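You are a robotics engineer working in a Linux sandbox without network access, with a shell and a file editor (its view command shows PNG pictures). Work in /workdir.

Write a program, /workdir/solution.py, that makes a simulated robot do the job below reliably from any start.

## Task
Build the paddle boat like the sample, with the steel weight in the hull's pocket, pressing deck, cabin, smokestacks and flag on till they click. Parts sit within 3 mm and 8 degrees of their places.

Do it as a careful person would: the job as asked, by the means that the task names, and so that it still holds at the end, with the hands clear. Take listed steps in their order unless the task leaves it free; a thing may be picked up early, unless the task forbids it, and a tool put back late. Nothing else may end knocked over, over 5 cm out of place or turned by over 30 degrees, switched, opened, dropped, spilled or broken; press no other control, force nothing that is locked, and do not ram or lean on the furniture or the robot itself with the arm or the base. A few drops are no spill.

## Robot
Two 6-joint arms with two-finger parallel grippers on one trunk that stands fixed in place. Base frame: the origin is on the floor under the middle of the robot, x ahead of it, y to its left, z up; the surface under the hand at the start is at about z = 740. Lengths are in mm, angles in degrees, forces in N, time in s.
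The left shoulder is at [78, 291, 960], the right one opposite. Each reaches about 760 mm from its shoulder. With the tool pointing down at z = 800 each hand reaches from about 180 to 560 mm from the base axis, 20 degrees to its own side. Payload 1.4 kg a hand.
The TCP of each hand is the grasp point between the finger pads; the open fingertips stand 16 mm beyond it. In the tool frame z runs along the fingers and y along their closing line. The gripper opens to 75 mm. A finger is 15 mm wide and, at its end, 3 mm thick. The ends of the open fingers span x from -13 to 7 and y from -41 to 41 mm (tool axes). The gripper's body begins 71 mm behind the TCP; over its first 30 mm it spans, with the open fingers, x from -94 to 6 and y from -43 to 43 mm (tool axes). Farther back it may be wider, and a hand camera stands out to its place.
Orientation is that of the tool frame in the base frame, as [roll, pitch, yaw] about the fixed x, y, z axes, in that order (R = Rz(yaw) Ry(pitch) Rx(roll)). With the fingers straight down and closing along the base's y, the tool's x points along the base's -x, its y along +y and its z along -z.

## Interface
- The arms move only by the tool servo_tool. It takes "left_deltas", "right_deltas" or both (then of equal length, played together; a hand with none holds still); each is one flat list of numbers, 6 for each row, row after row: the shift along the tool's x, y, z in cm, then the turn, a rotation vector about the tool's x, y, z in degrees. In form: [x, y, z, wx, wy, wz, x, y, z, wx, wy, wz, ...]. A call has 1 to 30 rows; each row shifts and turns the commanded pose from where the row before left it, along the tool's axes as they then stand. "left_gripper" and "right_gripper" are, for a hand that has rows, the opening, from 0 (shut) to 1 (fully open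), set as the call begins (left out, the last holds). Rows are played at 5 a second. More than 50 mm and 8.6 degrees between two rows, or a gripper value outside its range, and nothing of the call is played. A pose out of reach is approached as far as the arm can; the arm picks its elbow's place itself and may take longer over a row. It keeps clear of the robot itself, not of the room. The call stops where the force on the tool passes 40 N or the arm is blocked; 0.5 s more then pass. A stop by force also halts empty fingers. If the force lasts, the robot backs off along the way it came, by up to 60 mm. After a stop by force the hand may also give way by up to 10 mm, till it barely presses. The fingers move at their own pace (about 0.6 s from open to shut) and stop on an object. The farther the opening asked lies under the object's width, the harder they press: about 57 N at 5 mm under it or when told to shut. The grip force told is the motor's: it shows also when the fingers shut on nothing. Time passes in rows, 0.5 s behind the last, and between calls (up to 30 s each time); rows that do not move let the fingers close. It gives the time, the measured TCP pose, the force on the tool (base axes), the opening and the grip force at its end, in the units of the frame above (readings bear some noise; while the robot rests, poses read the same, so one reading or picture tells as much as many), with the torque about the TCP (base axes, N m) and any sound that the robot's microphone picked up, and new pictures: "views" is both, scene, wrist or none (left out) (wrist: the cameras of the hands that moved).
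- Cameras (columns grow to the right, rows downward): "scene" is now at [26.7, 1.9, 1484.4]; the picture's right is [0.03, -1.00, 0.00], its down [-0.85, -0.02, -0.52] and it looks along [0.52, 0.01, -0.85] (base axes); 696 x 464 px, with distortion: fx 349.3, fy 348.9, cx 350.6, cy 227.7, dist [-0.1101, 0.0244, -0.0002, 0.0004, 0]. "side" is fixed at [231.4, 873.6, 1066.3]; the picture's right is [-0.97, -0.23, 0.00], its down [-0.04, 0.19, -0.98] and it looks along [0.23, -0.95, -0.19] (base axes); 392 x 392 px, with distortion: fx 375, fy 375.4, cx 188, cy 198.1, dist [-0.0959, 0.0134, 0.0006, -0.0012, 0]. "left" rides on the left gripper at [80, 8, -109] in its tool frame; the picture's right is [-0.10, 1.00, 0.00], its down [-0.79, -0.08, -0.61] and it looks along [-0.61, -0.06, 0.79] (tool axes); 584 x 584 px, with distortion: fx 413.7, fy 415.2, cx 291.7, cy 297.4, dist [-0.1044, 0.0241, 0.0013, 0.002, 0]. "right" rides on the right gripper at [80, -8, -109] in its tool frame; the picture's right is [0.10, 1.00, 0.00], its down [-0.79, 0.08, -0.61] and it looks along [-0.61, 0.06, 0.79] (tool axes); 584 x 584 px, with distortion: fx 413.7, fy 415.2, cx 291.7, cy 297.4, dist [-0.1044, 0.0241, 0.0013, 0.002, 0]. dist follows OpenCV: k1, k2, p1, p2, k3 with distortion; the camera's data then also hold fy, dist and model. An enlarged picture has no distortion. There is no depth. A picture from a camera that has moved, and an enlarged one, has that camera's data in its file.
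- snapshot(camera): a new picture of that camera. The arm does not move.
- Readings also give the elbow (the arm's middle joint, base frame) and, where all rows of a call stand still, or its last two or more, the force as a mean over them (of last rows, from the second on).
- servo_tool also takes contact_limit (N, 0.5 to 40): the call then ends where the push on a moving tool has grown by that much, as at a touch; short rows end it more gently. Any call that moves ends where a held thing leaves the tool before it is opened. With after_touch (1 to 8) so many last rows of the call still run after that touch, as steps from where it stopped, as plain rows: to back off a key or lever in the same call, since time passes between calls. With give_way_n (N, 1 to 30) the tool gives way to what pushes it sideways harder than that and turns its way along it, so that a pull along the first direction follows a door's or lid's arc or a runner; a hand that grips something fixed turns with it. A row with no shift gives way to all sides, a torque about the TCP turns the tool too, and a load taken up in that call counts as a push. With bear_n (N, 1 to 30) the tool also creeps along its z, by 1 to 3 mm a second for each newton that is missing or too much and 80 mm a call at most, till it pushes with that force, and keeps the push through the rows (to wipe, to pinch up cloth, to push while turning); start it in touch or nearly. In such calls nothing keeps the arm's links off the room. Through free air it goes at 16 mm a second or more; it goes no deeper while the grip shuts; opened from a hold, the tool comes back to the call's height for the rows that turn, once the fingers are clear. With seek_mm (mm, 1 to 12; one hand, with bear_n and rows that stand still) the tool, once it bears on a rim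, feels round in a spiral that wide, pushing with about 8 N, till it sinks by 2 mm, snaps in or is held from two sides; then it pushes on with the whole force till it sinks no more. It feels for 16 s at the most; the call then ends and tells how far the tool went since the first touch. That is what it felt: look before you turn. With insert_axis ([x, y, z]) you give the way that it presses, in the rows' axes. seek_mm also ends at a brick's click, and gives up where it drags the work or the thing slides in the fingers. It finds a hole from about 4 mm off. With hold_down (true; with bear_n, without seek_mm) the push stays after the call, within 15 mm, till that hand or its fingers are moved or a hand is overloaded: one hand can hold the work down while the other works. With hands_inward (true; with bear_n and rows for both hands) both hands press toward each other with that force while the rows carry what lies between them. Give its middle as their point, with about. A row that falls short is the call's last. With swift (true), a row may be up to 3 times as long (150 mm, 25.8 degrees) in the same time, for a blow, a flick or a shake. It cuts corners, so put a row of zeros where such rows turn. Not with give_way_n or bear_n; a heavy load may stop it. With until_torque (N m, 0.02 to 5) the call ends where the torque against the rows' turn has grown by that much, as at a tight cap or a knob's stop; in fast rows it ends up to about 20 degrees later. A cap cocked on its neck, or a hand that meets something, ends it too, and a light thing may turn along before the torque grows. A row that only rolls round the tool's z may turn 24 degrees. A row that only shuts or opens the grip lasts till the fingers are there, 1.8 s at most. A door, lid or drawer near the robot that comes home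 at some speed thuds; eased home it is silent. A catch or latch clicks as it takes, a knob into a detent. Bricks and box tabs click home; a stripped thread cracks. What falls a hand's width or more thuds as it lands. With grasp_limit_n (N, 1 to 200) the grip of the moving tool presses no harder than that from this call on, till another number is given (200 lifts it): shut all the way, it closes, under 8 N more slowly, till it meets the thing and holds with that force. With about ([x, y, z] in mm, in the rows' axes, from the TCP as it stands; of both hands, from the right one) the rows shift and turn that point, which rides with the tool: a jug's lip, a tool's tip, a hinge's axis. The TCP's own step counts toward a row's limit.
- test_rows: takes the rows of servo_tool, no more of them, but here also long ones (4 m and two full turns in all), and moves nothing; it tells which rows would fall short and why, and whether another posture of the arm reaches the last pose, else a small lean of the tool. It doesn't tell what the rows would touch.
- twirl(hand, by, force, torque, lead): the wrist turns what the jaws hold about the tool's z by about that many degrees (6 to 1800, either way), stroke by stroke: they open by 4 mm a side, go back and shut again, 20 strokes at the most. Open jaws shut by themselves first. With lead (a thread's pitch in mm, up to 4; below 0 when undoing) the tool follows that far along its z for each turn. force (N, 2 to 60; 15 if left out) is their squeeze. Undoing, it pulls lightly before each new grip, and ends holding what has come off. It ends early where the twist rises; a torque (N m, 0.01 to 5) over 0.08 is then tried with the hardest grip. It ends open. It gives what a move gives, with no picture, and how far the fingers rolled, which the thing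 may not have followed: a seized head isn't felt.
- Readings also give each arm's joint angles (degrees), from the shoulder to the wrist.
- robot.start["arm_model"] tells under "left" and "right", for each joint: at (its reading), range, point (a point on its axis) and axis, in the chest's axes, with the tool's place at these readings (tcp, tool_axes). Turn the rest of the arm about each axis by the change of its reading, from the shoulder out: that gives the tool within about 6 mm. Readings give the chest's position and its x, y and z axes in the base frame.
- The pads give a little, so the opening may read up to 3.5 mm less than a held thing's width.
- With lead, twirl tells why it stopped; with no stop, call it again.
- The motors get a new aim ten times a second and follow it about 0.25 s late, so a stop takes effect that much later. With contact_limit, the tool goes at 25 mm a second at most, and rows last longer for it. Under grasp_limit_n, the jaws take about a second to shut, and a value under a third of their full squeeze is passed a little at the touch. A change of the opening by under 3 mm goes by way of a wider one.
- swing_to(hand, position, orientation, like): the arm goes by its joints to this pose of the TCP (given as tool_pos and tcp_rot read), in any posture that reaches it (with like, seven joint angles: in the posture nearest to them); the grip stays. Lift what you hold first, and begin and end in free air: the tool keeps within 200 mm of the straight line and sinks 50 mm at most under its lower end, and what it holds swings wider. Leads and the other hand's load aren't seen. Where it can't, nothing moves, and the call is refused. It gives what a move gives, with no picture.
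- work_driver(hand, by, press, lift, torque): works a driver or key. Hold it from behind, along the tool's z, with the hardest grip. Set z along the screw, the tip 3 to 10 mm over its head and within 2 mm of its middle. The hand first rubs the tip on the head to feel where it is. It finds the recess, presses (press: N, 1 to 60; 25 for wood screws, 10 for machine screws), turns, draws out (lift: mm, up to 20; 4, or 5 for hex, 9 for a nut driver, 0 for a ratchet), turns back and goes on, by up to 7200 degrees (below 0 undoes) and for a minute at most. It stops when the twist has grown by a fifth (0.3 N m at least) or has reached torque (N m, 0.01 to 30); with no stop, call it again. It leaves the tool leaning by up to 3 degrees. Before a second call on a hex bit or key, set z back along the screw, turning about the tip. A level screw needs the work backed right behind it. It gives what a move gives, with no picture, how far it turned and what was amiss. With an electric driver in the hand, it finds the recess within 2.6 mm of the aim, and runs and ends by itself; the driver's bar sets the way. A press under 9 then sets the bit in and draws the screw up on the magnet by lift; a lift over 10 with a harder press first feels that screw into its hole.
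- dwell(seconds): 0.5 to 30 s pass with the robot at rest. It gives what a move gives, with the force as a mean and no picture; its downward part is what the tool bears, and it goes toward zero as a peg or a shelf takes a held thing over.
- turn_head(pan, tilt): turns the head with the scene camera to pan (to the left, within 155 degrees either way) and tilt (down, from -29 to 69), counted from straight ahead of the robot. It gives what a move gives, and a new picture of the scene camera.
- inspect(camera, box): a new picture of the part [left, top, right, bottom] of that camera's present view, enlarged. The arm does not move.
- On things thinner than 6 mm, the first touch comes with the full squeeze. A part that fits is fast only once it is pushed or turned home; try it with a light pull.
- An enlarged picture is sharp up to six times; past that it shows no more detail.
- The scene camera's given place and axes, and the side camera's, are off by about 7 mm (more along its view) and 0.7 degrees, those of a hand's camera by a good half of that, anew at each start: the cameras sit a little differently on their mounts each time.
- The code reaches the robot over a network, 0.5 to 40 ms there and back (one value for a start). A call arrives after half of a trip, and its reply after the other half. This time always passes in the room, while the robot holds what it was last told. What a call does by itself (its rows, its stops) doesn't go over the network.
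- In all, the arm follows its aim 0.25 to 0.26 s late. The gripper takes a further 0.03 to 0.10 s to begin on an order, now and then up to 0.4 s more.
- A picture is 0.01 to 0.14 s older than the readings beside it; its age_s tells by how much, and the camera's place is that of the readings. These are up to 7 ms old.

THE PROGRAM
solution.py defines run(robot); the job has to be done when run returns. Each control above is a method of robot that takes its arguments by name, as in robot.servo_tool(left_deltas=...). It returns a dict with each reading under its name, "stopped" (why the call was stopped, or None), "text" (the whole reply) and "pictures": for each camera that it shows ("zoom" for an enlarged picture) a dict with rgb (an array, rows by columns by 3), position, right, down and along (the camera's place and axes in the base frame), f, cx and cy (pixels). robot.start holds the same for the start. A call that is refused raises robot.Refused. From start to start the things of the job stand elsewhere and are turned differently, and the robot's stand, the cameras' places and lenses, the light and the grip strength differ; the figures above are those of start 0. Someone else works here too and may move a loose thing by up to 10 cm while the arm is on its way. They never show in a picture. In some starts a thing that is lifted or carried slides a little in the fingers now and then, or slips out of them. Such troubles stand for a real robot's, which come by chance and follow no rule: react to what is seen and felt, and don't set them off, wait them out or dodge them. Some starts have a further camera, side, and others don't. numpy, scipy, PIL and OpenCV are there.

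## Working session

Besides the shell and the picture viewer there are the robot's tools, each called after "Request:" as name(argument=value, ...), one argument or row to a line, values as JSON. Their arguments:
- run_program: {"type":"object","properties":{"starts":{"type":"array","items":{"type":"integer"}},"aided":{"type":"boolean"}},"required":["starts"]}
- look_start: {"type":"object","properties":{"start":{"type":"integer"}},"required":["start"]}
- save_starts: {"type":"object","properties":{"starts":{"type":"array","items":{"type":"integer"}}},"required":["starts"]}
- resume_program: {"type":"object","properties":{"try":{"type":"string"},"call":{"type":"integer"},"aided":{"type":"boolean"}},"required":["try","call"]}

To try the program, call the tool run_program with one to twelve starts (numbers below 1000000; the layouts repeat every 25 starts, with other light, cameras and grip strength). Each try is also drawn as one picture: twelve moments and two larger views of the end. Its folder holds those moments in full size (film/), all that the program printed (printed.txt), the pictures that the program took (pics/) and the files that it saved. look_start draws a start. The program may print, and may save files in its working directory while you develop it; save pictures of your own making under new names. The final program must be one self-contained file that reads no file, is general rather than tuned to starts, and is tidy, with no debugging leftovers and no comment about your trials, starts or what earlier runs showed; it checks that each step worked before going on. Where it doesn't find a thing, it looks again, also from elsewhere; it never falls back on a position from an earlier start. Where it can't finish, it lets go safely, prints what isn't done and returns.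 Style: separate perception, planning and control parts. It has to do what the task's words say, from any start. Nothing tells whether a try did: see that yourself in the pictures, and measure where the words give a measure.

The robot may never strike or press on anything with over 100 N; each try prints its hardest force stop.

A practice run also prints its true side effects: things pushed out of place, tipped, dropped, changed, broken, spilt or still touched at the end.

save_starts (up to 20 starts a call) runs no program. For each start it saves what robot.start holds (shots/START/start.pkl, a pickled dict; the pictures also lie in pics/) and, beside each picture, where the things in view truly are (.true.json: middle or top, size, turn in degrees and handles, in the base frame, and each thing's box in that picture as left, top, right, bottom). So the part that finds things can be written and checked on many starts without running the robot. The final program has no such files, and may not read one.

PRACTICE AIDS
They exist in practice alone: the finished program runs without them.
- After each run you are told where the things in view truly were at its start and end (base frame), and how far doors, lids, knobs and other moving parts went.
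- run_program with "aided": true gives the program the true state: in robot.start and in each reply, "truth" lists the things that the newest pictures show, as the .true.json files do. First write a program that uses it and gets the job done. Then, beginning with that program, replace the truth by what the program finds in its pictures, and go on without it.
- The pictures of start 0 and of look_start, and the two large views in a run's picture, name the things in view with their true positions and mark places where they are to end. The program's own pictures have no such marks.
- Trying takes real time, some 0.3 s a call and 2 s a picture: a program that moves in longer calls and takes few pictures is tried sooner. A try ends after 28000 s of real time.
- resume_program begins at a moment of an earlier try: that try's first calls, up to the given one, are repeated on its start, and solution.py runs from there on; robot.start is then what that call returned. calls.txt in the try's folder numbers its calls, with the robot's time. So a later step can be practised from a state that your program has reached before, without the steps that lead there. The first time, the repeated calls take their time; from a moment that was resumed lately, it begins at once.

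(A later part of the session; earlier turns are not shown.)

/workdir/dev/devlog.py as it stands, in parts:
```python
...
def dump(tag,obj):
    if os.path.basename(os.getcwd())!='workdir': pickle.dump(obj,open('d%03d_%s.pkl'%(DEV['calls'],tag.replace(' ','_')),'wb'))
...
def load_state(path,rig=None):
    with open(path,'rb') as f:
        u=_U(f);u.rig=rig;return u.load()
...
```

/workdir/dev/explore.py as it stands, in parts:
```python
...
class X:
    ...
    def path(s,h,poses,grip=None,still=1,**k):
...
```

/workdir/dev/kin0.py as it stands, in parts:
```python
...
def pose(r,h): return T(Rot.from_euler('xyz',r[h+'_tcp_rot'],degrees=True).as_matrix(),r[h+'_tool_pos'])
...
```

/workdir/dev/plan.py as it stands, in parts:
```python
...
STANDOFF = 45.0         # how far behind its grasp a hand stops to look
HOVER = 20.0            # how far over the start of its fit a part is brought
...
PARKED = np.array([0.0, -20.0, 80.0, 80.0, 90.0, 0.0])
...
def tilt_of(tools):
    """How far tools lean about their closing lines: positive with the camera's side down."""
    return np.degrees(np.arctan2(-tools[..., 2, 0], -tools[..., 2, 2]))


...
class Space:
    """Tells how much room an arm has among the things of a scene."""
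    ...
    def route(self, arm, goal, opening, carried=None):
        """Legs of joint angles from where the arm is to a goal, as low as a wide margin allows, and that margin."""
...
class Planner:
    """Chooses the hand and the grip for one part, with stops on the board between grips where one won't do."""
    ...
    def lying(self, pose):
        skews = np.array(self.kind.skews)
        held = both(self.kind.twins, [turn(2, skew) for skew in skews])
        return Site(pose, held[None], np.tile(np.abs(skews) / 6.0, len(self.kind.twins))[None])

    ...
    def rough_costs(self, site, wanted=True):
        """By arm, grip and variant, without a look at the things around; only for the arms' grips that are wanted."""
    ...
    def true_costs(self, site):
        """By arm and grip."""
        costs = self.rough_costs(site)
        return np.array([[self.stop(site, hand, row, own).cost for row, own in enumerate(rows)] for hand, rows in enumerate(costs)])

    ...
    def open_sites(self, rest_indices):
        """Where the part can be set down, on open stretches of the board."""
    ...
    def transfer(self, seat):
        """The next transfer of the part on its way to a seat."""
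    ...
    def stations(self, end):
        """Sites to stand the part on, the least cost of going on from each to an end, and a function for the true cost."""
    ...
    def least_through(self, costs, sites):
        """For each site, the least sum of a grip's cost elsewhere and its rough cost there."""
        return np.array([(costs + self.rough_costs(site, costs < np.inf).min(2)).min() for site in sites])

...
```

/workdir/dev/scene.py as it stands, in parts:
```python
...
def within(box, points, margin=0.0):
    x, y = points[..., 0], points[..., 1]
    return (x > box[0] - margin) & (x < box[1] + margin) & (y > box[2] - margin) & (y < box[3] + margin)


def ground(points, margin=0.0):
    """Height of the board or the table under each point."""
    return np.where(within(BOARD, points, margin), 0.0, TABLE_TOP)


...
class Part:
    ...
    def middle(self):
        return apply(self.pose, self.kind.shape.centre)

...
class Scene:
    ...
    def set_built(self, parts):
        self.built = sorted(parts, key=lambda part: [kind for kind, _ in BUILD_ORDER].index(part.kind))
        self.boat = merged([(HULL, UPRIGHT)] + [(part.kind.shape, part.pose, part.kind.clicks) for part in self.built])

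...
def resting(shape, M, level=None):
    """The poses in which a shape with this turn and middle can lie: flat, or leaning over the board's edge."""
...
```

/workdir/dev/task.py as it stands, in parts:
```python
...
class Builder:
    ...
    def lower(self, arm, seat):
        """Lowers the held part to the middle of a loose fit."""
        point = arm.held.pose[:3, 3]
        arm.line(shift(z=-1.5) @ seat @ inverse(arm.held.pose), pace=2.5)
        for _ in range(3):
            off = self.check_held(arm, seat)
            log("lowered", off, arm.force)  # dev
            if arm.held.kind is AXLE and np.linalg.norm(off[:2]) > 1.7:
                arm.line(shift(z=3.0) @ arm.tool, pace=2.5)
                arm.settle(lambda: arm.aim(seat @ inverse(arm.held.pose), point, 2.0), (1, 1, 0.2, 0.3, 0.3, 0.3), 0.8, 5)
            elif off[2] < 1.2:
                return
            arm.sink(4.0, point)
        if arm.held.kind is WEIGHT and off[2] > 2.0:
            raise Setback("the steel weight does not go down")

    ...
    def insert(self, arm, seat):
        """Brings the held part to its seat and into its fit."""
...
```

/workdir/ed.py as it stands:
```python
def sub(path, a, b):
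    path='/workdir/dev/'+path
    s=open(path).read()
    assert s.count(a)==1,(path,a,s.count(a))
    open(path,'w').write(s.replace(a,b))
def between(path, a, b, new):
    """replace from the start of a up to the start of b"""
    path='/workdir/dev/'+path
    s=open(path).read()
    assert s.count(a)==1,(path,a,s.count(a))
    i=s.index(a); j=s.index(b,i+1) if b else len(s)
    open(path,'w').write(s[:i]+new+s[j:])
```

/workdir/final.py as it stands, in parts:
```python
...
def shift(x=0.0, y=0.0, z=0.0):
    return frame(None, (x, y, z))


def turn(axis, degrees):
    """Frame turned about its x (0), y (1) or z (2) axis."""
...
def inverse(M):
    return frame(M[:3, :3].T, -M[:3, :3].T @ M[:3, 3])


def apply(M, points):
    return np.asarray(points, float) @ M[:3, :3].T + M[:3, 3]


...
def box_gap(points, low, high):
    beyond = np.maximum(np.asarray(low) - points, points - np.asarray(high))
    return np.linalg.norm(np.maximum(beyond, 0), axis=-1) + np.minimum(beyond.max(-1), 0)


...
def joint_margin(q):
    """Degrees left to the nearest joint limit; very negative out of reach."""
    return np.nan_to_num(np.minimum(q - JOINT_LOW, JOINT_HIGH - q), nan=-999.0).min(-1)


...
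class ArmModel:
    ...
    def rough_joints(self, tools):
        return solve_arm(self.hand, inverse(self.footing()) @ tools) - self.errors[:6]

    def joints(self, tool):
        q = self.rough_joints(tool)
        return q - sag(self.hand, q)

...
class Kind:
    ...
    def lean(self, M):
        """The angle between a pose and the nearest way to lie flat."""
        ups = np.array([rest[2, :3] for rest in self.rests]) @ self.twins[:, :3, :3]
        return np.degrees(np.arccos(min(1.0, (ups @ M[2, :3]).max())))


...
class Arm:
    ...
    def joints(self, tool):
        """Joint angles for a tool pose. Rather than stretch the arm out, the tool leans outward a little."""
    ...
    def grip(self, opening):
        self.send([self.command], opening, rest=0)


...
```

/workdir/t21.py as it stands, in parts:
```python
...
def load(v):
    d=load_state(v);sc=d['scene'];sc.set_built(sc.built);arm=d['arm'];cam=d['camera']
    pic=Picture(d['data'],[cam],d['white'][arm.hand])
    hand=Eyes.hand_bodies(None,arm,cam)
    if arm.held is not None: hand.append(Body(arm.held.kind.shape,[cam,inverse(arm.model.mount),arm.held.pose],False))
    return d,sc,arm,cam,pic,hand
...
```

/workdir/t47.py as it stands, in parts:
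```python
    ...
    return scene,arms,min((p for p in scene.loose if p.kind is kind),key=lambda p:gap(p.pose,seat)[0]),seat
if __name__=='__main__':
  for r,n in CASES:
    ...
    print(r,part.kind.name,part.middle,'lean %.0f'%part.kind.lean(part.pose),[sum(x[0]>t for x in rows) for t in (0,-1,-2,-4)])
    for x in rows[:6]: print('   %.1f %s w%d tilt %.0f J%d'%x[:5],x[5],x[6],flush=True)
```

```bash
cd /workdir; python - <<'E'
from ed import *
sub('task.py','if arm.held.kind is AXLE and np.linalg.norm(off[:2]) > 1.7:','if arm.held.kind is not WEIGHT and np.linalg.norm(off[:2]) > 1.7:')
E
cat > t52.py <<'E'
import sys,glob,os,pickle;sys.path.insert(0,'dev')
from task import *
seen={}
dirs=sorted([d for p in ('051','054','056','057','058') for d in glob.glob('runs/%s_*'%p)],reverse=True)
for r in dirs:
    n=int(r.split('start')[1])%25
    if n in seen: continue
    f=sorted(glob.glob(r+'/c[0-9]*.pkl'))[0];seen[n]=f
pickle.dump(seen,open('/tmp/firsts.pkl','wb'))
rows={}
for n in sorted(seen):
    d=load_state(seen[n]);s=d['eyes']['scene']
    print(n,inverse(s.base)[:2,3].round(0),[a.hand for a in d['b']['arms']],len(s.loose))
    for p in s.loose: rows.setdefault(p.kind.name,[]).append(p.middle[:2])
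for k,v in rows.items():
    v=np.array(v);print(k,'x',np.sort(v[:,0]).round(0).astype(int));print('   y',np.sort(v[:,1]).round(0).astype(int))
E
python t52.py
```

```text
0 [478.  55.] ['left', 'right'] 8
1 [528. -89.] ['left', 'right'] 8
2 [ 414. -255.] ['left', 'right'] 7
3 [472. -97.] ['left', 'right'] 8
4 [570.  60.] ['left', 'right'] 8
5 [474. -37.] ['left', 'right'] 8
6 [417.   4.] ['left', 'right'] 7
7 [521. -91.] ['left', 'right'] 8
8 [528.  49.] ['left', 'right'] 8
9 [473.  10.] ['left', 'right'] 8
10 [482.  58.] ['left', 'right'] 8
11 [520. -47.] ['left', 'right'] 8
12 [574.  55.] ['left', 'right'] 8
13 [ 485. -336.] ['left', 'right'] 7
14 [512.  57.] ['left', 'right'] 8
15 [ 475. -334.] ['left', 'right'] 8
16 [569. -39.] ['left', 'right'] 8
17 [630.  17.] ['left', 'right'] 8
18 [465.   2.] ['left', 'right'] 8
19 [575.  67.] ['left', 'right'] 8
20 [469. -38.] ['left', 'right'] 8
21 [577. -42.] ['left', 'right'] 8
22 [629.  58.] ['left', 'right'] 8
23 [477.  57.] ['left', 'right'] 8
24 [528.  71.] ['left', 'right'] 8
cabin x [-352 -339 -337 -321 -320 -279 -275 -265 -254 -223 -209 -175 -169 -157 -156 -145 -126  -96  -96  -70  -65  -49  -43   -4   18]
   y [-147 -133 -126 -124 -121 -120 -116 -106 -104 -103  -68  -22  -12  -10   19   73   77   81   91   96  109  110  134  144  150]
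paddle wheel axle x [-361 -346 -340 -334 -334 -331 -321 -319 -313 -313 -311 -306 -294 -288 -269 -260 -257 -211 -196 -103 -101  -84  -68  -59  -36]
   y [-124 -118 -116 -116 -104 -102 -100  -98  -95  -95  -83  -73  -67  -43  -41  -26  -22  -22   -8   20   36   60   97  118  148]
smokestack x [-195 -135 -123 -121  -94  -90  -71  -60  -59  -50  -43  -31  -28   -4    3    7   18   23   24   66  107  108  109  120  126  140  145  200  206  216  225  258  258  262  265  267  271  282  292  322  322  323  333
  336  355  355  370]
   y [-161 -149 -133 -132 -127 -122 -121 -119 -119 -117 -113 -112 -112 -111 -106 -105 -105 -103 -103 -102 -100  -99  -97  -95  -94  -87  -78  -73  -70  -66  -64  -63  -62  -61  -60  -59  -53  -52  -19  -18  -17  -15  -10
   -9   -2   80  114]
life ring x [-49   0  10  16  18  27  31  40  44  65  71  81  84 205 211 221 227 231 232 268 300 325 342 357 360]
   y [-154 -145 -143 -131 -122 -100 -100  -99  -90  -90  -87  -85  -83  -71  -66  -62  -56  -36  -30  -16   -7   65   73   83   85]
flag x [ 77  81  94 120 122 130 144 152 161 166 190 210 213 226 242 259 294 305 317 321 335 338 342 342 350]
   y [-160 -158 -155 -151 -144 -141 -131 -130 -119 -104  -95  -93  -89  -87  -84  -83  -81  -39  -37  -35  -17  -13   74   76   90]
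deck x [-285 -277 -239 -230 -230 -230 -230 -221 -210 -202 -198 -196 -195 -193 -190 -190 -190 -179 -176 -153 -146 -141 -100  -76  -10]
   y [-68  20  43  48  68  70  70  70  70  71  74  76  83  84 102 104 107 113 116 117 118 125 125 132 134]
steel weight x [-344 -268 -207 -201 -193 -189 -189 -176 -147 -139 -133 -121 -117 -109  -66  -59  -56  -43  -25   21   21   22   29   55   95]
   y [-161 -161 -157 -156 -155 -151 -151 -148 -129 -128 -121 -117 -116 -112 -109 -101  -92  -66  -43  -42   62   96  101  118  131]
```

```bash
cd /workdir; cat > t53.py <<'E'
import sys,glob,os,pickle,time;sys.path.insert(0,'dev')
from task import *
seed=int(sys.argv[1]);rng=np.random.default_rng(seed);firsts=pickle.load(open('/tmp/firsts.pkl','rb'))
XR={WEIGHT:(-350,150),AXLE:(-365,0),DECK:(-290,0),RING:(-60,360),CABIN:(-355,50),STACK:(-200,370),FLAG:(50,355)}
t0=time.time();out=open('/tmp/mc%d.txt'%seed,'w')
while time.time()-t0<float(sys.argv[2]):
    n=int(rng.integers(25));d=load_state(firsts[n]);s=d['eyes']['scene'];arms=d['b']['arms']
    step=int(rng.integers(8));kind,seat=BUILD_ORDER[step]
    s.set_built(Part(*b) for b in BUILD_ORDER[:step])
    order=[k for k,_ in BUILD_ORDER]
    s.loose=[p for p in s.loose if order.index(p.kind)>step and p.kind is not kind]
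    cloud=Space(s,arms).cloud
    while True:
        x,y,yaw=rng.uniform(*XR[kind]),rng.uniform(-160,140),rng.uniform(0,360)
        M=resting(kind.shape,shift(x,y,50)@turn(2,yaw)@shift(*-kind.shape.centre))[0]
        v=apply(M,kind.shape.vertices)
        if not within(TABLE,v,-2).all() or kind.lean(M)>(25 if kind not in (STACK,FLAG) else 2): continue
        if box_gap(apply(inverse(M),cloud[cloud[:,2]<30]),kind.shape.low,kind.shape.high).min()>20: break
    part=Part(kind,M);s.loose.append(part);t=time.time()
    try:
        tr=Planner(s,arms,part).transfer(seat);res='ok %.1f %s'%(tr.cost,tr.final)
        arm=tr.arm
        for a in arms: a.q=PARKED.copy();a.slack=np.zeros(6);a.bias=np.eye(4)
        try:
            goal=arm.joints(tr.pick.pose@tr.grip.pose@shift(z=-STANDOFF));legs,m=Space(s,arms).route(arm,goal,tr.pick.opening)
            s.loose.remove(part);arm.q=arm.joints(shift(z=14)@tr.pick.pose@tr.grip.pose)
            legs,m2=Space(s,arms).route(arm,arm.joints(shift(z=HOVER+(kind.lead if tr.final else HOVER))@tr.drop.pose@tr.grip.pose),tr.grip.width,Part(kind,inverse(tr.grip.pose)))
            res+=' route %d %d'%(m,m2)
        except Setback as e: res='ROUTE '+res+' '+str(e)
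    except Setback as e: res='FAIL'
    print(n,inverse(s.base)[:2,3].round(0),kind.name,step,'%.0f %.0f yaw %.0f lean %.0f'%(x,y,yaw,kind.lean(M)),res,'%.0fs'%(time.time()-t),file=out,flush=True)
E
nohup python t53.py 1 780 > /tmp/mc1.err 2>&1 &
nohup python t53.py 2 780 > /tmp/mc2.err 2>&1 &
sleep 45; cat /tmp/mc1.err /tmp/mc2.err; cat /tmp/mc1.txt | head -5
```

```text
11 [520. -47.] cabin 4 30 -117 yaw 342 lean 0 ok 1.9 True route 32 32 0s
6 [417.   4.] deck 2 -134 -61 yaw 284 lean 0 ok 0.4 True route 32 32 1s
3 [472. -97.] deck 2 -40 103 yaw 170 lean 0 ok 1.9 False route 32 22 6s
15 [ 475. -334.] deck 2 -181 -65 yaw 249 lean 0 ok 2.0 True route 32 32 0s
18 [465.   2.] paddle wheel axle 1 -226 58 yaw 235 lean 0 ok 1.7 True route 32 32 1s
```

Request:
run_program(
  starts=[329,330,331,332,333,334,335,336,337,338,339,340],
)

```text
start 329: the program ran to its end; ended at 434 s after 267 calls; force stops 0; side effects: none; picture: runs/059_start329/film.png
truly, at the start (base frame, mm): steel weight middle [464.0, 35.0, 757.0], turned -87.0 degrees; paddle wheel axle middle [481.0, 318.0, 770.0], turned -140.0 degrees; orange life ring middle [648.0, 38.0, 757.0], turned -43.0 degrees; white deck middle [678.0, 233.0, 764.0], turned 105.0 degrees; yellow cabin middle [451.0, 214.0, 768.0], turned 41.0 degrees; red smokestack middle [448.0, -216.0, 765.0], turned 132.0 degrees; red smokestack middle [514.0, -267.0, 765.0], turned -155.0 degrees; green flag middle [496.0, -204.0, 775.0], turned -48.0 degrees; blue hull middle [575.0, 56.0, 766.0], turned -90.0 degrees; boat work board middle [568.0, 50.0, 750.0], turned -90.0 degrees; sample boat middle [645.0, -193.0, 793.0], turned -90.0 degrees
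truly, at the end (base frame, mm): steel weight middle [574.0, 77.0, 761.0], turned -90.0 degrees; paddle wheel axle middle [575.0, 77.0, 772.0], turned -91.0 degrees; orange life ring middle [575.0, 116.0, 788.0], turned -29.0 degrees; white deck middle [574.0, 57.0, 788.0], turned -90.0 degrees; yellow cabin middle [574.0, 64.0, 799.0], turned 90.0 degrees; red smokestack middle [574.0, 79.0, 821.0], turned 150.0 degrees; red smokestack middle [574.0, 49.0, 821.0], turned -113.0 degrees; green flag middle [574.0, 5.0, 807.0], turned -89.0 degrees
The boat is built.

start 330: the program ran to its end; ended at 416 s after 284 calls; force stops 0; side effects: none; picture: runs/059_start330/film.png
truly, at the start (base frame, mm): steel weight middle [383.0, 78.0, 757.0], turned -111.0 degrees; paddle wheel axle middle [455.0, 319.0, 769.0], turned -118.0 degrees; orange life ring middle [344.0, -87.0, 757.0], turned 146.0 degrees; white deck middle [551.0, 151.0, 764.0], turned 108.0 degrees; yellow cabin middle [571.0, -1.0, 768.0], turned -4.0 degrees; red smokestack middle [373.0, 17.0, 765.0], turned 120.0 degrees; red smokestack middle [456.0, -311.0, 765.0], turned 64.0 degrees; green flag middle [334.0, -210.0, 775.0], turned -174.0 degrees; sample boat middle [545.0, -293.0, 793.0], turned -90.0 degrees; boat work board middle [468.0, -50.0, 750.0], turned -90.0 degrees; blue hull middle [475.0, -44.0, 766.0], turned -90.0 degrees; red pennant middle [370.0, 395.0, 782.0], turned -90.0 degrees; yellow hopper middle [440.0, 398.0, 773.0], turned -90.0 degrees
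truly, at the end (base frame, mm): steel weight middle [474.0, -23.0, 761.0], turned -90.0 degrees; paddle wheel axle middle [474.0, -25.0, 772.0], turned -90.0 degrees; orange life ring middle [474.0, 17.0, 788.0], turned 158.0 degrees; white deck middle [475.0, -43.0, 788.0], turned -90.0 degrees; yellow cabin middle [475.0, -36.0, 799.0], turned -90.0 degrees; red smokestack middle [475.0, -21.0, 821.0], turned 102.0 degrees; red smokestack middle [475.0, -51.0, 821.0], turned 122.0 degrees; green flag middle [474.0, -95.0, 807.0], turned -90.0 degrees; red pennant middle [370.0, 395.0, 782.0], turned -90.0 degrees; yellow hopper middle [440.0, 398.0, 773.0], turned -90.0 degrees; sample mill middle [543.0, 439.0, 878.0], turned -90.0 degrees; red pennant middle [370.0, 458.0, 782.0], turned -90.0 degrees
The boat is built.

start 331: the program ran to its end; ended at 388 s after 254 calls; force stops 0; side effects: none; picture: runs/059_start331/film.png
truly, at the start (base frame, mm): steel weight middle [384.0, 196.0, 757.0], turned -21.0 degrees; paddle wheel axle middle [309.0, 313.0, 770.0], turned -17.0 degrees; orange life ring middle [335.0, -225.0, 757.0], turned 157.0 degrees; white deck middle [495.0, 236.0, 764.0], turned -93.0 degrees; yellow cabin middle [506.0, 55.0, 768.0], turned 102.0 degrees; red smokestack middle [505.0, 129.0, 765.0], turned 134.0 degrees; red smokestack middle [265.0, 162.0, 753.0], turned 35.0 degrees; green flag middle [321.0, -337.0, 775.0], turned -147.0 degrees; blue hull middle [425.0, 6.0, 766.0], turned -90.0 degrees; boat work board middle [418.0, 0.0, 750.0], turned -90.0 degrees; sample boat middle [495.0, -243.0, 793.0], turned -90.0 degrees; red pennant middle [320.0, 445.0, 782.0], turned -90.0 degrees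; yellow hopper middle [390.0, 448.0, 773.0], turned -90.0 degrees; red pennant middle [320.0, 508.0, 782.0], turned -90.0 degrees; sample mill middle [493.0, 489.0, 878.0], turned -90.0 degrees
truly, at the end (base frame, mm): steel weight middle [424.0, 24.0, 761.0], turned -90.0 degrees; paddle wheel axle middle [425.0, 24.0, 772.0], turned -90.0 degrees; orange life ring middle [424.0, 65.0, 788.0], turned -160.0 degrees; white deck middle [424.0, 6.0, 788.0], turned -90.0 degrees; yellow cabin middle [424.0, 13.0, 799.0], turned 90.0 degrees; red smokestack middle [424.0, 28.0, 821.0], turned 136.0 degrees; red smokestack middle [424.0, -2.0, 821.0], turned 20.0 degrees; green flag middle [425.0, -46.0, 807.0], turned -90.0 degrees; sample mill middle [493.0, 489.0, 878.0], turned -90.0 degrees; red pennant middle [320.0, 445.0, 782.0], turned -90.0 degrees; yellow hopper middle [390.0, 448.0, 773.0], turned -90.0 degrees; sample boat middle [495.0, -243.0, 793.0], turned -90.0 degrees
The boat is built.

start 332: the program ran to its end; ended at 382 s after 257 calls; force stops 0; side effects: none; picture: runs/059_start332/film.png
truly, at the start (base frame, mm): steel weight middle [364.0, -68.0, 745.0], turned -71.0 degrees; paddle wheel axle middle [482.0, 217.0, 771.0], turned 47.0 degrees; orange life ring middle [435.0, -164.0, 757.0], turned 68.0 degrees; white deck middle [595.0, 136.0, 764.0], turned -93.0 degrees; yellow cabin middle [503.0, 51.0, 768.0], turned -49.0 degrees; red smokestack middle [413.0, -359.0, 765.0], turned -163.0 degrees; red smokestack middle [431.0, 42.0, 765.0], turned -122.0 degrees; green flag middle [396.0, -245.0, 775.0], turned 103.0 degrees; red pennant middle [420.0, 345.0, 782.0], turned -90.0 degrees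; blue hull middle [525.0, -94.0, 766.0], turned -90.0 degrees; yellow hopper middle [490.0, 348.0, 773.0], turned -90.0 degrees; boat work board middle [518.0, -100.0, 750.0], turned -90.0 degrees; red pennant middle [420.0, 408.0, 782.0], turned -90.0 degrees; sample mill middle [593.0, 389.0, 878.0], turned -90.0 degrees; sample boat middle [595.0, -343.0, 793.0], turned -90.0 degrees; green sieve middle [482.0, 443.0, 760.0], turned -90.0 degrees
truly, at the end (base frame, mm): steel weight middle [524.0, -75.0, 761.0], turned 90.0 degrees; paddle wheel axle middle [525.0, -75.0, 772.0], turned -90.0 degrees; orange life ring middle [523.0, -35.0, 788.0], turned 86.0 degrees; white deck middle [524.0, -94.0, 788.0], turned -90.0 degrees; yellow cabin middle [524.0, -87.0, 799.0], turned -90.0 degrees; red smokestack middle [524.0, -102.0, 821.0], turned -84.0 degrees; red smokestack middle [524.0, -72.0, 821.0], turned -139.0 degrees; green flag middle [525.0, -146.0, 807.0], turned -89.0 degrees; red pennant middle [420.0, 345.0, 782.0], turned -90.0 degrees; red pennant middle [420.0, 408.0, 782.0], turned -90.0 degrees; yellow hopper middle [490.0, 348.0, 773.0], turned -90.0 degrees
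The boat is built.

start 333: the program ran to its end; ended at 356 s after 249 calls; force stops 0; side effects: none; picture: runs/059_start333/film.png
truly, at the start (base frame, mm): steel weight middle [460.0, 27.0, 757.0], turned -175.0 degrees; paddle wheel axle middle [421.0, 378.0, 770.0], turned -69.0 degrees; orange life ring middle [610.0, 56.0, 757.0], turned 174.0 degrees; white deck middle [457.0, 247.0, 764.0], turned -116.0 degrees; yellow cabin middle [598.0, 153.0, 768.0], turned 80.0 degrees; red smokestack middle [510.0, -206.0, 765.0], turned -130.0 degrees; red smokestack middle [473.0, -52.0, 765.0], turned -45.0 degrees; green flag middle [432.0, -281.0, 775.0], turned -167.0 degrees; blue hull middle [525.0, 56.0, 766.0], turned -90.0 degrees; boat work board middle [518.0, 50.0, 750.0], turned -90.0 degrees; sample boat middle [595.0, -193.0, 793.0], turned -90.0 degrees; red pennant middle [420.0, 495.0, 782.0], turned -90.0 degrees; yellow hopper middle [490.0, 498.0, 773.0], turned -90.0 degrees
truly, at the end (base frame, mm): steel weight middle [524.0, 75.0, 761.0], turned 90.0 degrees; paddle wheel axle middle [526.0, 76.0, 772.0], turned 90.0 degrees; orange life ring middle [526.0, 115.0, 788.0], turned 174.0 degrees; white deck middle [524.0, 56.0, 788.0], turned -90.0 degrees; yellow cabin middle [524.0, 63.0, 799.0], turned 90.0 degrees; red smokestack middle [524.0, 48.0, 821.0], turned -85.0 degrees; red smokestack middle [524.0, 78.0, 821.0], turned -42.0 degrees; green flag middle [524.0, 4.0, 807.0], turned -89.0 degrees
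Setback: the paddle wheel axle is not where it was.
The boat is built.

start 334: the program ran to its end; ended at 364 s after 260 calls; force stops 0; side effects: none; picture: runs/059_start334/film.png
truly, at the start (base frame, mm): steel weight middle [594.0, -15.0, 757.0], turned -51.0 degrees; paddle wheel axle middle [511.0, 351.0, 770.0], turned 87.0 degrees; orange life ring middle [353.0, -262.0, 757.0], turned 28.0 degrees; white deck middle [577.0, 227.0, 764.0], turned -118.0 degrees; yellow cabin middle [371.0, 343.0, 768.0], turned 76.0 degrees; red smokestack middle [458.0, 201.0, 765.0], turned -56.0 degrees; red smokestack middle [353.0, 35.0, 765.0], turned 66.0 degrees; green flag middle [439.0, -220.0, 775.0], turned -7.0 degrees; red pennant middle [370.0, 445.0, 782.0], turned -90.0 degrees; red pennant middle [370.0, 508.0, 782.0], turned -90.0 degrees; purple pail middle [372.0, 582.0, 766.0], turned -90.0 degrees; yellow hopper middle [440.0, 448.0, 773.0], turned -90.0 degrees; green sieve middle [432.0, 543.0, 760.0], turned -90.0 degrees; sample mill middle [543.0, 489.0, 878.0], turned -90.0 degrees; blue hull middle [475.0, 6.0, 766.0], turned -90.0 degrees; boat work board middle [468.0, 0.0, 750.0], turned -90.0 degrees
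truly, at the end (base frame, mm): steel weight middle [474.0, 25.0, 761.0], turned -90.0 degrees; paddle wheel axle middle [473.0, 26.0, 772.0], turned 90.0 degrees; orange life ring middle [475.0, 65.0, 788.0], turned 67.0 degrees; white deck middle [474.0, 6.0, 788.0], turned -90.0 degrees; yellow cabin middle [474.0, 13.0, 799.0], turned -90.0 degrees; red smokestack middle [474.0, -2.0, 821.0], turned -97.0 degrees; red smokestack middle [474.0, 28.0, 821.0], turned 77.0 degrees; green flag middle [474.0, -46.0, 807.0], turned -89.0 degrees; red pennant middle [370.0, 445.0, 782.0], turned -90.0 degrees; yellow hopper middle [440.0, 448.0, 773.0], turned -90.0 degrees; sample mill middle [543.0, 489.0, 878.0], turned -90.0 degrees
The boat is built.

start 335: the program ran to its end; ended at 446 s after 289 calls; force stops 0; side effects: none; picture: runs/059_start335/film.png
truly, at the start (base frame, mm): steel weight middle [572.0, 122.0, 757.0], turned 119.0 degrees; paddle wheel axle middle [357.0, 326.0, 770.0], turned 176.0 degrees; orange life ring middle [459.0, -270.0, 757.0], turned 150.0 degrees; white deck middle [494.0, 246.0, 764.0], turned -24.0 degrees; yellow cabin middle [625.0, 225.0, 756.0], turned -89.0 degrees; red smokestack middle [415.0, 50.0, 765.0], turned 141.0 degrees; red smokestack middle [343.0, 151.0, 765.0], turned -168.0 degrees; green flag middle [552.0, -38.0, 775.0], turned 120.0 degrees; blue hull middle [475.0, 56.0, 766.0], turned -90.0 degrees; boat work board middle [468.0, 50.0, 750.0], turned -90.0 degrees; sample boat middle [545.0, -193.0, 793.0], turned -90.0 degrees; red pennant middle [370.0, 495.0, 782.0], turned -90.0 degrees; yellow hopper middle [440.0, 498.0, 773.0], turned -90.0 degrees
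truly, at the end (base frame, mm): steel weight middle [474.0, 74.0, 761.0], turned 90.0 degrees; paddle wheel axle middle [476.0, 75.0, 772.0], turned 90.0 degrees; orange life ring middle [476.0, 114.0, 788.0], turned -131.0 degrees; white deck middle [475.0, 56.0, 788.0], turned -90.0 degrees; yellow cabin middle [475.0, 63.0, 799.0], turned -90.0 degrees; red smokestack middle [475.0, 78.0, 821.0], turned 80.0 degrees; red smokestack middle [475.0, 48.0, 821.0], turned 101.0 degrees; green flag middle [475.0, 4.0, 807.0], turned -89.0 degrees; red pennant middle [370.0, 495.0, 782.0], turned -90.0 degrees
Setback: the smokestack lies otherwise than planned.
The boat is built.

start 336: the program ran to its end; ended at 385 s after 253 calls; force stops 0; side effects: none; picture: runs/059_start336/film.png
truly, at the start (base frame, mm): steel weight middle [371.0, 95.0, 752.0], turned 46.0 degrees; paddle wheel axle middle [623.0, 25.0, 765.0], turned -103.0 degrees; orange life ring middle [463.0, -109.0, 757.0], turned -9.0 degrees; white deck middle [595.0, 149.0, 764.0], turned 78.0 degrees; yellow cabin middle [457.0, 166.0, 768.0], turned -130.0 degrees; red smokestack middle [422.0, 0.0, 765.0], turned 53.0 degrees; red smokestack middle [507.0, -302.0, 765.0], turned -121.0 degrees; green flag middle [514.0, -387.0, 775.0], turned -17.0 degrees; blue hull middle [525.0, -44.0, 766.0], turned -90.0 degrees; boat work board middle [518.0, -50.0, 750.0], turned -90.0 degrees; red pennant middle [420.0, 395.0, 782.0], turned -90.0 degrees; yellow hopper middle [490.0, 398.0, 773.0], turned -90.0 degrees; sample boat middle [595.0, -293.0, 793.0], turned -90.0 degrees; red pennant middle [420.0, 458.0, 782.0], turned -90.0 degrees
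truly, at the end (base frame, mm): steel weight middle [524.0, -24.0, 761.0], turned -90.0 degrees; paddle wheel axle middle [524.0, -25.0, 772.0], turned -90.0 degrees; orange life ring middle [523.0, 17.0, 788.0], turned -12.0 degrees; white deck middle [524.0, -43.0, 788.0], turned -90.0 degrees; yellow cabin middle [524.0, -36.0, 799.0], turned -90.0 degrees; red smokestack middle [524.0, -21.0, 821.0], turned 38.0 degrees; red smokestack middle [524.0, -51.0, 821.0], turned -59.0 degrees; green flag middle [524.0, -95.0, 807.0], turned -90.0 degrees; red pennant middle [420.0, 395.0, 782.0], turned -90.0 degrees
Setback: the steel weight lies otherwise than planned.
The boat is built.

start 337: the program ran to its end; ended at 396 s after 258 calls; force stops 0; side effects: none; picture: runs/059_start337/film.png
truly, at the start (base frame, mm): steel weight middle [424.0, 325.0, 752.0], turned -166.0 degrees; paddle wheel axle middle [595.0, 370.0, 770.0], turned -118.0 degrees; orange life ring middle [426.0, -24.0, 751.0], turned 138.0 degrees; white deck middle [702.0, 294.0, 762.0], turned -85.0 degrees; yellow cabin middle [459.0, 60.0, 768.0], turned 102.0 degrees; red smokestack middle [516.0, 106.0, 765.0], turned 71.0 degrees; red smokestack middle [513.0, -300.0, 765.0], turned -16.0 degrees; green flag middle [558.0, -283.0, 775.0], turned 174.0 degrees; blue hull middle [575.0, 56.0, 766.0], turned -90.0 degrees; boat work board middle [568.0, 50.0, 750.0], turned -90.0 degrees; sample boat middle [645.0, -193.0, 793.0], turned -90.0 degrees
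truly, at the end (base frame, mm): steel weight middle [574.0, 76.0, 761.0], turned -90.0 degrees; paddle wheel axle middle [575.0, 76.0, 772.0], turned -90.0 degrees; orange life ring middle [574.0, 115.0, 788.0], turned -114.0 degrees; white deck middle [575.0, 57.0, 788.0], turned -90.0 degrees; yellow cabin middle [575.0, 64.0, 799.0], turned 90.0 degrees; red smokestack middle [575.0, 79.0, 821.0], turned 56.0 degrees; red smokestack middle [575.0, 49.0, 821.0], turned 34.0 degrees; green flag middle [575.0, 5.0, 807.0], turned -90.0 degrees
Setback: the life ring lies otherwise than planned.
The boat is built.

start 338: the program ran to its end; ended at 442 s after 276 calls; force stops 0; side effects: none; picture: runs/059_start338/film.png
truly, at the start (base frame, mm): steel weight middle [515.0, -70.0, 745.0], turned 43.0 degrees; paddle wheel axle middle [699.0, -81.0, 770.0], turned 31.0 degrees; orange life ring middle [190.0, -546.0, 757.0], turned 0.0 degrees; white deck middle [668.0, -303.0, 764.0], turned 19.0 degrees; yellow cabin middle [446.0, -196.0, 768.0], turned -3.0 degrees; red smokestack middle [175.0, -460.0, 765.0], turned -74.0 degrees; red smokestack middle [361.0, -303.0, 765.0], turned -111.0 degrees; green flag middle [241.0, -388.0, 775.0], turned 89.0 degrees; sample boat middle [355.0, -557.0, 793.0], turned -135.0 degrees; boat work board middle [472.0, -331.0, 750.0], turned -135.0 degrees; blue hull middle [482.0, -331.0, 766.0], turned -135.0 degrees
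truly, at the end (base frame, mm): steel weight middle [495.0, -316.0, 761.0], turned 45.0 degrees; paddle wheel axle middle [495.0, -317.0, 772.0], turned -135.0 degrees; orange life ring middle [522.0, -289.0, 788.0], turned 58.0 degrees; white deck middle [481.0, -331.0, 788.0], turned -135.0 degrees; yellow cabin middle [486.0, -326.0, 799.0], turned 46.0 degrees; red smokestack middle [476.0, -336.0, 821.0], turned 61.0 degrees; red smokestack middle [497.0, -315.0, 821.0], turned -113.0 degrees; green flag middle [445.0, -367.0, 807.0], turned -136.0 degrees
The boat is built.

start 339: the program ran to its end; ended at 330 s after 242 calls; force stops 0; side effects: none; picture: runs/059_start339/film.png
truly, at the start (base frame, mm): steel weight middle [416.0, 166.0, 757.0], turned 32.0 degrees; paddle wheel axle middle [643.0, 93.0, 765.0], turned 88.0 degrees; orange life ring middle [438.0, 16.0, 757.0], turned -117.0 degrees; white deck middle [599.0, 235.0, 764.0], turned -31.0 degrees; yellow cabin middle [392.0, 280.0, 768.0], turned 85.0 degrees; red smokestack middle [420.0, 87.0, 765.0], turned -84.0 degrees; red smokestack middle [459.0, -51.0, 765.0], turned -33.0 degrees; green flag middle [441.0, -295.0, 775.0], turned -152.0 degrees; boat work board middle [518.0, 50.0, 750.0], turned -90.0 degrees; blue hull middle [525.0, 56.0, 766.0], turned -90.0 degrees; red pennant middle [420.0, 495.0, 782.0], turned -90.0 degrees; sample boat middle [595.0, -193.0, 793.0], turned -90.0 degrees; yellow hopper middle [490.0, 498.0, 773.0], turned -90.0 degrees; red pennant middle [420.0, 558.0, 782.0], turned -90.0 degrees; sample mill middle [593.0, 539.0, 878.0], turned -90.0 degrees; green sieve middle [482.0, 593.0, 760.0], turned -90.0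 degrees
truly, at the end (base frame, mm): steel weight middle [524.0, 76.0, 761.0], turned -90.0 degrees; paddle wheel axle middle [525.0, 76.0, 772.0], turned -90.0 degrees; orange life ring middle [523.0, 116.0, 788.0], turned -132.0 degrees; white deck middle [524.0, 56.0, 788.0], turned -90.0 degrees; yellow cabin middle [524.0, 63.0, 799.0], turned 90.0 degrees; red smokestack middle [524.0, 78.0, 821.0], turned -84.0 degrees; red smokestack middle [524.0, 48.0, 821.0], turned -47.0 degrees; green flag middle [524.0, 5.0, 807.0], turned -89.0 degrees
The boat is built.

start 340: the program ran to its end; ended at 400 s after 277 calls; force stops 0; side effects: none; picture: runs/059_start340/film.png
truly, at the start (base frame, mm): steel weight middle [655.0, -16.0, 757.0], turned -38.0 degrees; paddle wheel axle middle [487.0, -193.0, 770.0], turned -11.0 degrees; orange life ring middle [218.0, -553.0, 757.0], turned 1.0 degrees; white deck middle [702.0, -275.0, 764.0], turned 52.0 degrees; yellow cabin middle [735.0, -105.0, 768.0], turned -13.0 degrees; red smokestack middle [243.0, -412.0, 765.0], turned 89.0 degrees; red smokestack middle [395.0, -247.0, 765.0], turned 28.0 degrees; green flag middle [341.0, -304.0, 775.0], turned 28.0 degrees; blue hull middle [482.0, -331.0, 766.0], turned -135.0 degrees; boat work board middle [472.0, -331.0, 750.0], turned -135.0 degrees; sample boat middle [355.0, -557.0, 793.0], turned -135.0 degrees
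truly, at the end (base frame, mm): steel weight middle [495.0, -317.0, 761.0], turned -135.0 degrees; paddle wheel axle middle [494.0, -318.0, 772.0], turned -135.0 degrees; orange life ring middle [522.0, -289.0, 788.0], turned 119.0 degrees; white deck middle [482.0, -331.0, 788.0], turned -135.0 degrees; yellow cabin middle [487.0, -326.0, 799.0], turned 45.0 degrees; red smokestack middle [476.0, -336.0, 821.0], turned 164.0 degrees; red smokestack middle [497.0, -315.0, 821.0], turned 12.0 degrees; green flag middle [445.0, -368.0, 807.0], turned -134.0 degrees
The boat is built.
```

```bash
cd /workdir; cat /tmp/mc1.err /tmp/mc2.err; cat /tmp/mc1.txt /tmp/mc2.txt > /tmp/mc.txt; wc -l /tmp/mc.txt; grep -c " ok .* route" /tmp/mc.txt; grep "FAIL\|ROUTE" /tmp/mc.txt | sort -k5,5 -k1,1n
```

```text
Traceback (most recent call last):
  File "/workdir/t53.py", line 21, in <module>
    tr=Planner(s,arms,part).transfer(seat);res='ok %.1f %s'%(tr.cost,tr.final)
  File "/workdir/dev/plan.py", line 364, in transfer
    return self.through(start, *stations, limit)[0] or best or self.fetch(start, *stations)
                                                               ~~~~~~~~~~^^^^^^^^^^^^^^^^^^
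  File "/workdir/dev/plan.py", line 403, in fetch
    onward = np.min([self.grip_costs + self.rough_costs(uprights[k]).min(2) + rests[k] for k in np.argsort(rests)[:60]], axis=0)
ValueError: zero-size array to reduction operation minimum which has no identity
499 /tmp/mc.txt
471
17 [630.  17.] deck 2 -216 19 yaw 121 lean 0 FAIL 3s
22 [629.  58.] deck 2 -230 102 yaw 180 lean 0 FAIL 1s
19 [575.  67.] cabin 4 17 131 yaw 221 lean 20 FAIL 4s
12 [574.  55.] smokestack 5 38 110 yaw 100 lean 0 FAIL 2s
22 [629.  58.] smokestack 5 95 139 yaw 92 lean 0 FAIL 2s
18 [465.   2.] smokestack 6 -1 134 yaw 121 lean 0 FAIL 12s
23 [477.  57.] smokestack 6 308 133 yaw 132 lean 0 FAIL 8s
6 [417.   4.] flag 7 65 113 yaw 35 lean 0 FAIL 9s
8 [528.  49.] flag 7 274 -138 yaw 49 lean 0 FAIL 7s
14 [512.  57.] flag 7 114 112 yaw 6 lean 0 FAIL 4s
17 [630.  17.] flag 7 57 56 yaw 345 lean 0 FAIL 8s
19 [575.  67.] flag 7 56 117 yaw 164 lean 0 FAIL 5s
21 [577. -42.] flag 7 61 123 yaw 271 lean 0 FAIL 5s
23 [477.  57.] flag 7 247 -143 yaw 146 lean 0 FAIL 9s
15 [ 475. -334.] flag 7 52 137 yaw 170 lean 0 FAIL 47s
2 [ 414. -255.] life ring 3 219 -117 yaw 94 lean 0 FAIL 18s
2 [ 414. -255.] life ring 3 273 -144 yaw 352 lean 0 FAIL 8s
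0 [478.  55.] life ring 3 -33 -141 yaw 207 lean 0 FAIL 31s
4 [570.  60.] life ring 3 76 102 yaw 251 lean 0 FAIL 18s
8 [528.  49.] life ring 3 107 -142 yaw 248 lean 0 FAIL 8s
14 [512.  57.] life ring 3 353 129 yaw 150 lean 0 FAIL 6s
19 [575.  67.] life ring 3 30 86 yaw 296 lean 0 FAIL 11s
22 [629.  58.] life ring 3 1 128 yaw 178 lean 0 FAIL 2s
22 [629.  58.] life ring 3 84 122 yaw 204 lean 0 FAIL 2s
4 [570.  60.] steel weight 0 65 129 yaw 5 lean 0 FAIL 2s
14 [512.  57.] steel weight 0 -291 130 yaw 340 lean 0 FAIL 2s
16 [569. -39.] steel weight 0 -189 -139 yaw 17 lean 0 FAIL 3s
19 [575.  67.] steel weight 0 59 133 yaw 352 lean 0 FAIL 3s
```

```bash
cd /workdir; cat > t54.py <<'E'
import sys,glob,os,pickle,time,re;sys.path.insert(0,'dev')
from task import *
firsts=pickle.load(open('/tmp/firsts.pkl','rb'))
def cases(path='/tmp/mc.txt',word='FAIL'):
    for l in sorted(l for l in open(path) if word in l):
        m=re.match(r'(\d+) \[.*\] .*? (\d) (-?\d+) (-?\d+) yaw (\d+)',l);n,step,x,y,yaw=map(int,m.groups())
        d=load_state(firsts[n]);s=d['eyes']['scene'];arms=d['b']['arms'];kind,seat=BUILD_ORDER[step]
        s.set_built(Part(*b) for b in BUILD_ORDER[:step]);order=[k for k,_ in BUILD_ORDER]
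        s.loose=[p for p in s.loose if order.index(p.kind)>step and p.kind is not kind]
        M=resting(kind.shape,shift(x,y,50)@turn(2,yaw)@shift(*-kind.shape.centre))[0]
        v=apply(M,kind.shape.skin)
        if (v[:,2]-ground(v)).min()<-1.0: continue
        part=Part(kind,M);s.loose.append(part)
        yield l.strip()[:-8],s,arms,part,seat
if __name__=='__main__':
  for l,scene,arms,part,seat in cases():
    P=Planner(scene,arms,part);site=P.lying(part.pose);rows=[]
    for arm in arms:
        for g in P.grips:
            best=None
            for k,h in enumerate(site.held[0]):
                tool=site.pose@h@g.pose
                if tool[2,2]>-0.35: continue
                q=np.array([arm.model.rough_joints(M) for M in (tool,tool@shift(z=-STANDOFF),shift(z=40)@tool)])
                m=np.nan_to_num(joint_margin(q),nan=-99)
                if m.min()<-12: continue
                room=P.space.room(arm,q[0],tool,g.width)
                if room<-12: continue
                rooms=[room]+[P.space.room(arm,arm.model.rough_joints(tool@shift(z=-b)),tool@shift(z=-b),min(75,g.width+7),Part(part.kind,site.pose@part.kind.twins[k*len(part.kind.twins)//len(site.held[0])])) for b in (0,8,20,45)]
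                joint=np.minimum(q-JOINT_LOW,JOINT_HIGH-q).min(0).argmin()+1
                row=(min(min(rooms)-1.2,m.min()-2),arm.hand,g.width,tilt_of(tool),joint,m,np.array(rooms))
                best=row if best is None or row[0]>best[0] else best
            if best: rows.append(best)
    rows.sort(key=lambda r:-r[0])
    print(l,'z %.0f'%part.middle[2],[sum(x[0]>t for x in rows) for t in (0,-1,-2,-4)],'sites',len(P.open_sites([0])))
    for x in rows[:1]: print('      %.1f %s w%d tilt %.0f J%d'%x[:5],x[5],x[6],flush=True)
E
python t54.py
```

```text
12 [574.  55.] smokestack 5 38 110 yaw 100 lean 0 z 13 [np.int64(0), np.int64(0), np.int64(0), np.int64(1)] sites 23
      -3.4 right w19 tilt 55 J3 [13.1 37.4 11.2] [-2.2 -2.2  2.4  8.1 16.5]
14 [512.  57.] flag 7 114 112 yaw 6 lean 0 z 23 [np.int64(0), np.int64(0), np.int64(0), np.int64(0)] sites 268
      -11.0 left w16 tilt 50 J3 [23.8 42.7 23.2] [-9.8 -9.8 -4.6  3.1 13.9]
15 [ 475. -334.] flag 7 52 137 yaw 170 lean 0  z 11 [np.int64(0), np.int64(0), np.int64(0), np.int64(0)] sites 268
      -9.5 right w16 tilt 50 J3 [57.5 48.6 58. ] [-8.3 -8.3 -3.2  4.5 20.6]
16 [569. -39.] steel weight 0 -189 -139 yaw 17 lean 0 z 6 [np.int64(64), np.int64(71), np.int64(79), np.int64(81)] sites 45
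      2.3 left w40 tilt -10 J4 [24.1 15.3 17.8] [ 5.9  3.5  4.8 15.  28. ]
17 [630.  17.] deck 2 -216 19 yaw 121 lean 0 z 12 [np.int64(135), np.int64(143), np.int64(148), np.int64(155)] sites 12
      2.5 left w8 tilt 20 J3 [24.3 29.2 18.5] [17.6  3.7  5.7 15.6 59.9]
17 [630.  17.] flag 7 57 56 yaw 345 lean 0 z 23 [np.int64(0), np.int64(0), np.int64(0), np.int64(0)] sites 268
      -11.4 right w16 tilt 55 J3 [ 6.5 28.4  3.9] [-10.2 -10.2  -5.6   1.3  10.1]
18 [465.   2.] smokestack 6 -1 134 yaw 121 lean 0  z 1 [np.int64(0), np.int64(0), np.int64(0), np.int64(0)] sites 23
      -10.0 left w19 tilt 50 J3 [52.5 64.7 51.7] [-8.8 -8.8 -4.4  2.2 16. ]
19 [575.  67.] cabin 4 17 131 yaw 221 lean 20 z 13 [0, 0, 0, 0] sites 79
19 [575.  67.] flag 7 56 117 yaw 164 lean 0 z 23 [np.int64(0), np.int64(0), np.int64(0), np.int64(0)] sites 268
      -11.4 right w16 tilt 55 J3 [19.4 42.5 18.8] [-10.2 -10.2  -5.6   1.3  15.6]
19 [575.  67.] life ring 3 30 86 yaw 296 lean 0  z 5 [np.int64(0), np.int64(2), np.int64(2), np.int64(4)] sites 18
      -0.9 left w28 tilt 50 J3 [16.1 37.4 14.4] [ 0.3  0.3  4.5  9.2 13.1]
19 [575.  67.] steel weight 0 59 133 yaw 352 lean 0 z -6 [0, 0, 0, 0] sites 98
2 [ 414. -255.] life ring 3 219 -117 yaw 94 lean 0  z 5 [np.int64(0), np.int64(0), np.int64(0), np.int64(0)] sites 20
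      -8.1 right w28 tilt -30 J4 [38.6 27.4 29.8] [-6.4 -6.9 -2.8  3.3 16. ]
21 [577. -42.] flag 7 61 123 yaw 271 lean 0 z 11 [np.int64(0), np.int64(0), np.int64(0), np.int64(2)] sites 268
      -2.2 right w16 tilt 45 J3 [14.6 36.5 12.6] [-1.  -1.  -0.8  5.1  8.7]
22 [629.  58.] deck 2 -230 102 yaw 180 lean 0 z 12 [np.int64(17), np.int64(19), np.int64(22), np.int64(22)] sites 15
      2.4 left w8 tilt 50 J3 [22.9 40.1 20.3] [13.8  3.6  4.9 14.6 34.8]
22 [629.  58.] life ring 3 84 122 yaw 204 lean 0 z 5 [0, 0, 0, 0] sites 21
22 [629.  58.] smokestack 5 95 139 yaw 92 lean 0 z 1 [0, 0, 0, 0] sites 23
23 [477.  57.] flag 7 247 -143 yaw 146 lean 0 z 11 [np.int64(0), np.int64(1), np.int64(2), np.int64(12)] sites 268
      -0.3 right w16 tilt 30 J3 [23.2 21.1 26.1] [0.9 0.9 2.1 5.5 4.6]
23 [477.  57.] smokestack 6 308 133 yaw 132 lean 0 z 1 [np.int64(0), np.int64(0), np.int64(0), np.int64(0)] sites 23
      -9.3 right w19 tilt -40 J6 [0.2 4.  0.2] [-8.1 -8.1 -5.5 -1.5 -4.6]
4 [570.  60.] life ring 3 76 102 yaw 251 lean 0  z 5 [np.int64(0), np.int64(1), np.int64(1), np.int64(2)] sites 17
      -0.9 right w28 tilt 50 J3 [18.1 39.3 16.3] [ 0.3  0.3  4.5 12.4 29.2]
6 [417.   4.] flag 7 65 113 yaw 35 lean 0 z 23 [np.int64(0), np.int64(0), np.int64(0), np.int64(2)] sites 268
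      -2.5 right w16 tilt -15 J3 [10.4 -0.5  3. ] [-0.9 -0.9  0.4  0.4  6.3]
```

```bash
cd /workdir; cat > t55.py <<'E'
from t54 import *
for l,scene,arms,part,seat in cases():
    if not ('deck' in l or l.startswith('16')): continue
    P=Planner(scene,arms,part);start,end=P.lying(part.pose),P.seat(seat)
    a,b=P.true_costs(start),P.true_costs(end)
    print(l,'pick',(a<np.inf).sum(1),'seat',(b<np.inf).sum(1),'rough seat',(P.rough_costs(end).min(2)<np.inf).sum(1),'both',((a+b)<np.inf).sum(1))
    print('  loose',[(p.kind.name[:5],p.middle[:2].round(0).tolist()) for p in scene.loose])
    sites,rests,go=P.stations(end);first=P.least_through(P.grip_costs+a,sites)
    for k in np.argsort(rests+first)[:6]: print('   ',sites[k].pose[:2,3],'yaw %.0f'%np.degrees(np.arctan2(*sites[k].pose[1::-1,0])),'%.1f %.1f %.1f'%(rests[k],first[k],go(k,np.inf)))
    print('   finite rests',(rests<np.inf).sum(),'finite first',(first<np.inf).sum(),len(sites))
E
python t55.py
```

```text
16 [569. -39.] steel weight 0 -189 -139 yaw 17 lean 0 pick [54 19] seat [4 6] rough seat [10 16] both [4 6]
  loose [('cabin', [-352.0, -103.0]), ('paddl', [-103.0, -98.0]), ('smoke', [292.0, -113.0]), ('smoke', [206.0, -111.0]), ('life ', [16.0, -71.0]), ('flag', [161.0, -35.0]), ('deck', [-141.0, 84.0]), ('steel', [-189.0, -139.0])]
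    [ 72. -95.] yaw 30 5.9 1.2 5.9
    [-188.  -55.] yaw 150 6.7 0.5 6.7
    [-188.  -55.] yaw 0 6.8 0.5 7.3
    [ 72. -95.] yaw 60 6.1 1.2 6.1
    [-188.  -55.] yaw 120 7.0 0.4 7.0
    [-188.  -55.] yaw 30 7.1 0.3 7.1
   finite rests 45 finite first 45 45
17 [630.  17.] deck 2 -216 19 yaw 121 lean 0 pick [135   0] seat [4 3] rough seat [5 4] both [0 0]
  loose [('cabin', [-156.0, -147.0]), ('smoke', [126.0, -9.0]), ('smoke', [322.0, -100.0]), ('life ', [205.0, -85.0]), ('flag', [317.0, -39.0]), ('deck', [-216.0, 19.0])]
    [-240.   45.] yaw 150 inf 3.4 inf
    [-240.   45.] yaw -30 4.9 inf 5.2
    [-188.    0.] yaw 90 inf 1.7 inf
    [-188.    0.] yaw 120 inf 2.3 inf
    [-188.    0.] yaw -90 inf inf inf
    [-188.    0.] yaw -60 5.3 inf 5.6
   finite rests 4 finite first 6 12
22 [629.  58.] deck 2 -230 102 yaw 180 lean 0 pick [17  0] seat [5 1] rough seat [6 2] both [0 0]
  loose [('cabin', [-96.0, 110.0]), ('smoke', [370.0, -73.0]), ('smoke', [216.0, -161.0]), ('life ', [227.0, -100.0]), ('flag', [120.0, -155.0]), ('deck', [-230.0, 102.0])]
    [-240.   45.] yaw 150 inf 2.8 inf
    [-240.   45.] yaw -30 3.7 inf 4.0
    [-188.    0.] yaw 90 inf 5.4 inf
    [-188.    0.] yaw 120 inf 2.8 inf
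    [-188.    0.] yaw -90 inf 8.6 inf
    [-188.    0.] yaw -60 4.0 inf 4.2
   finite rests 7 finite first 8 15
```

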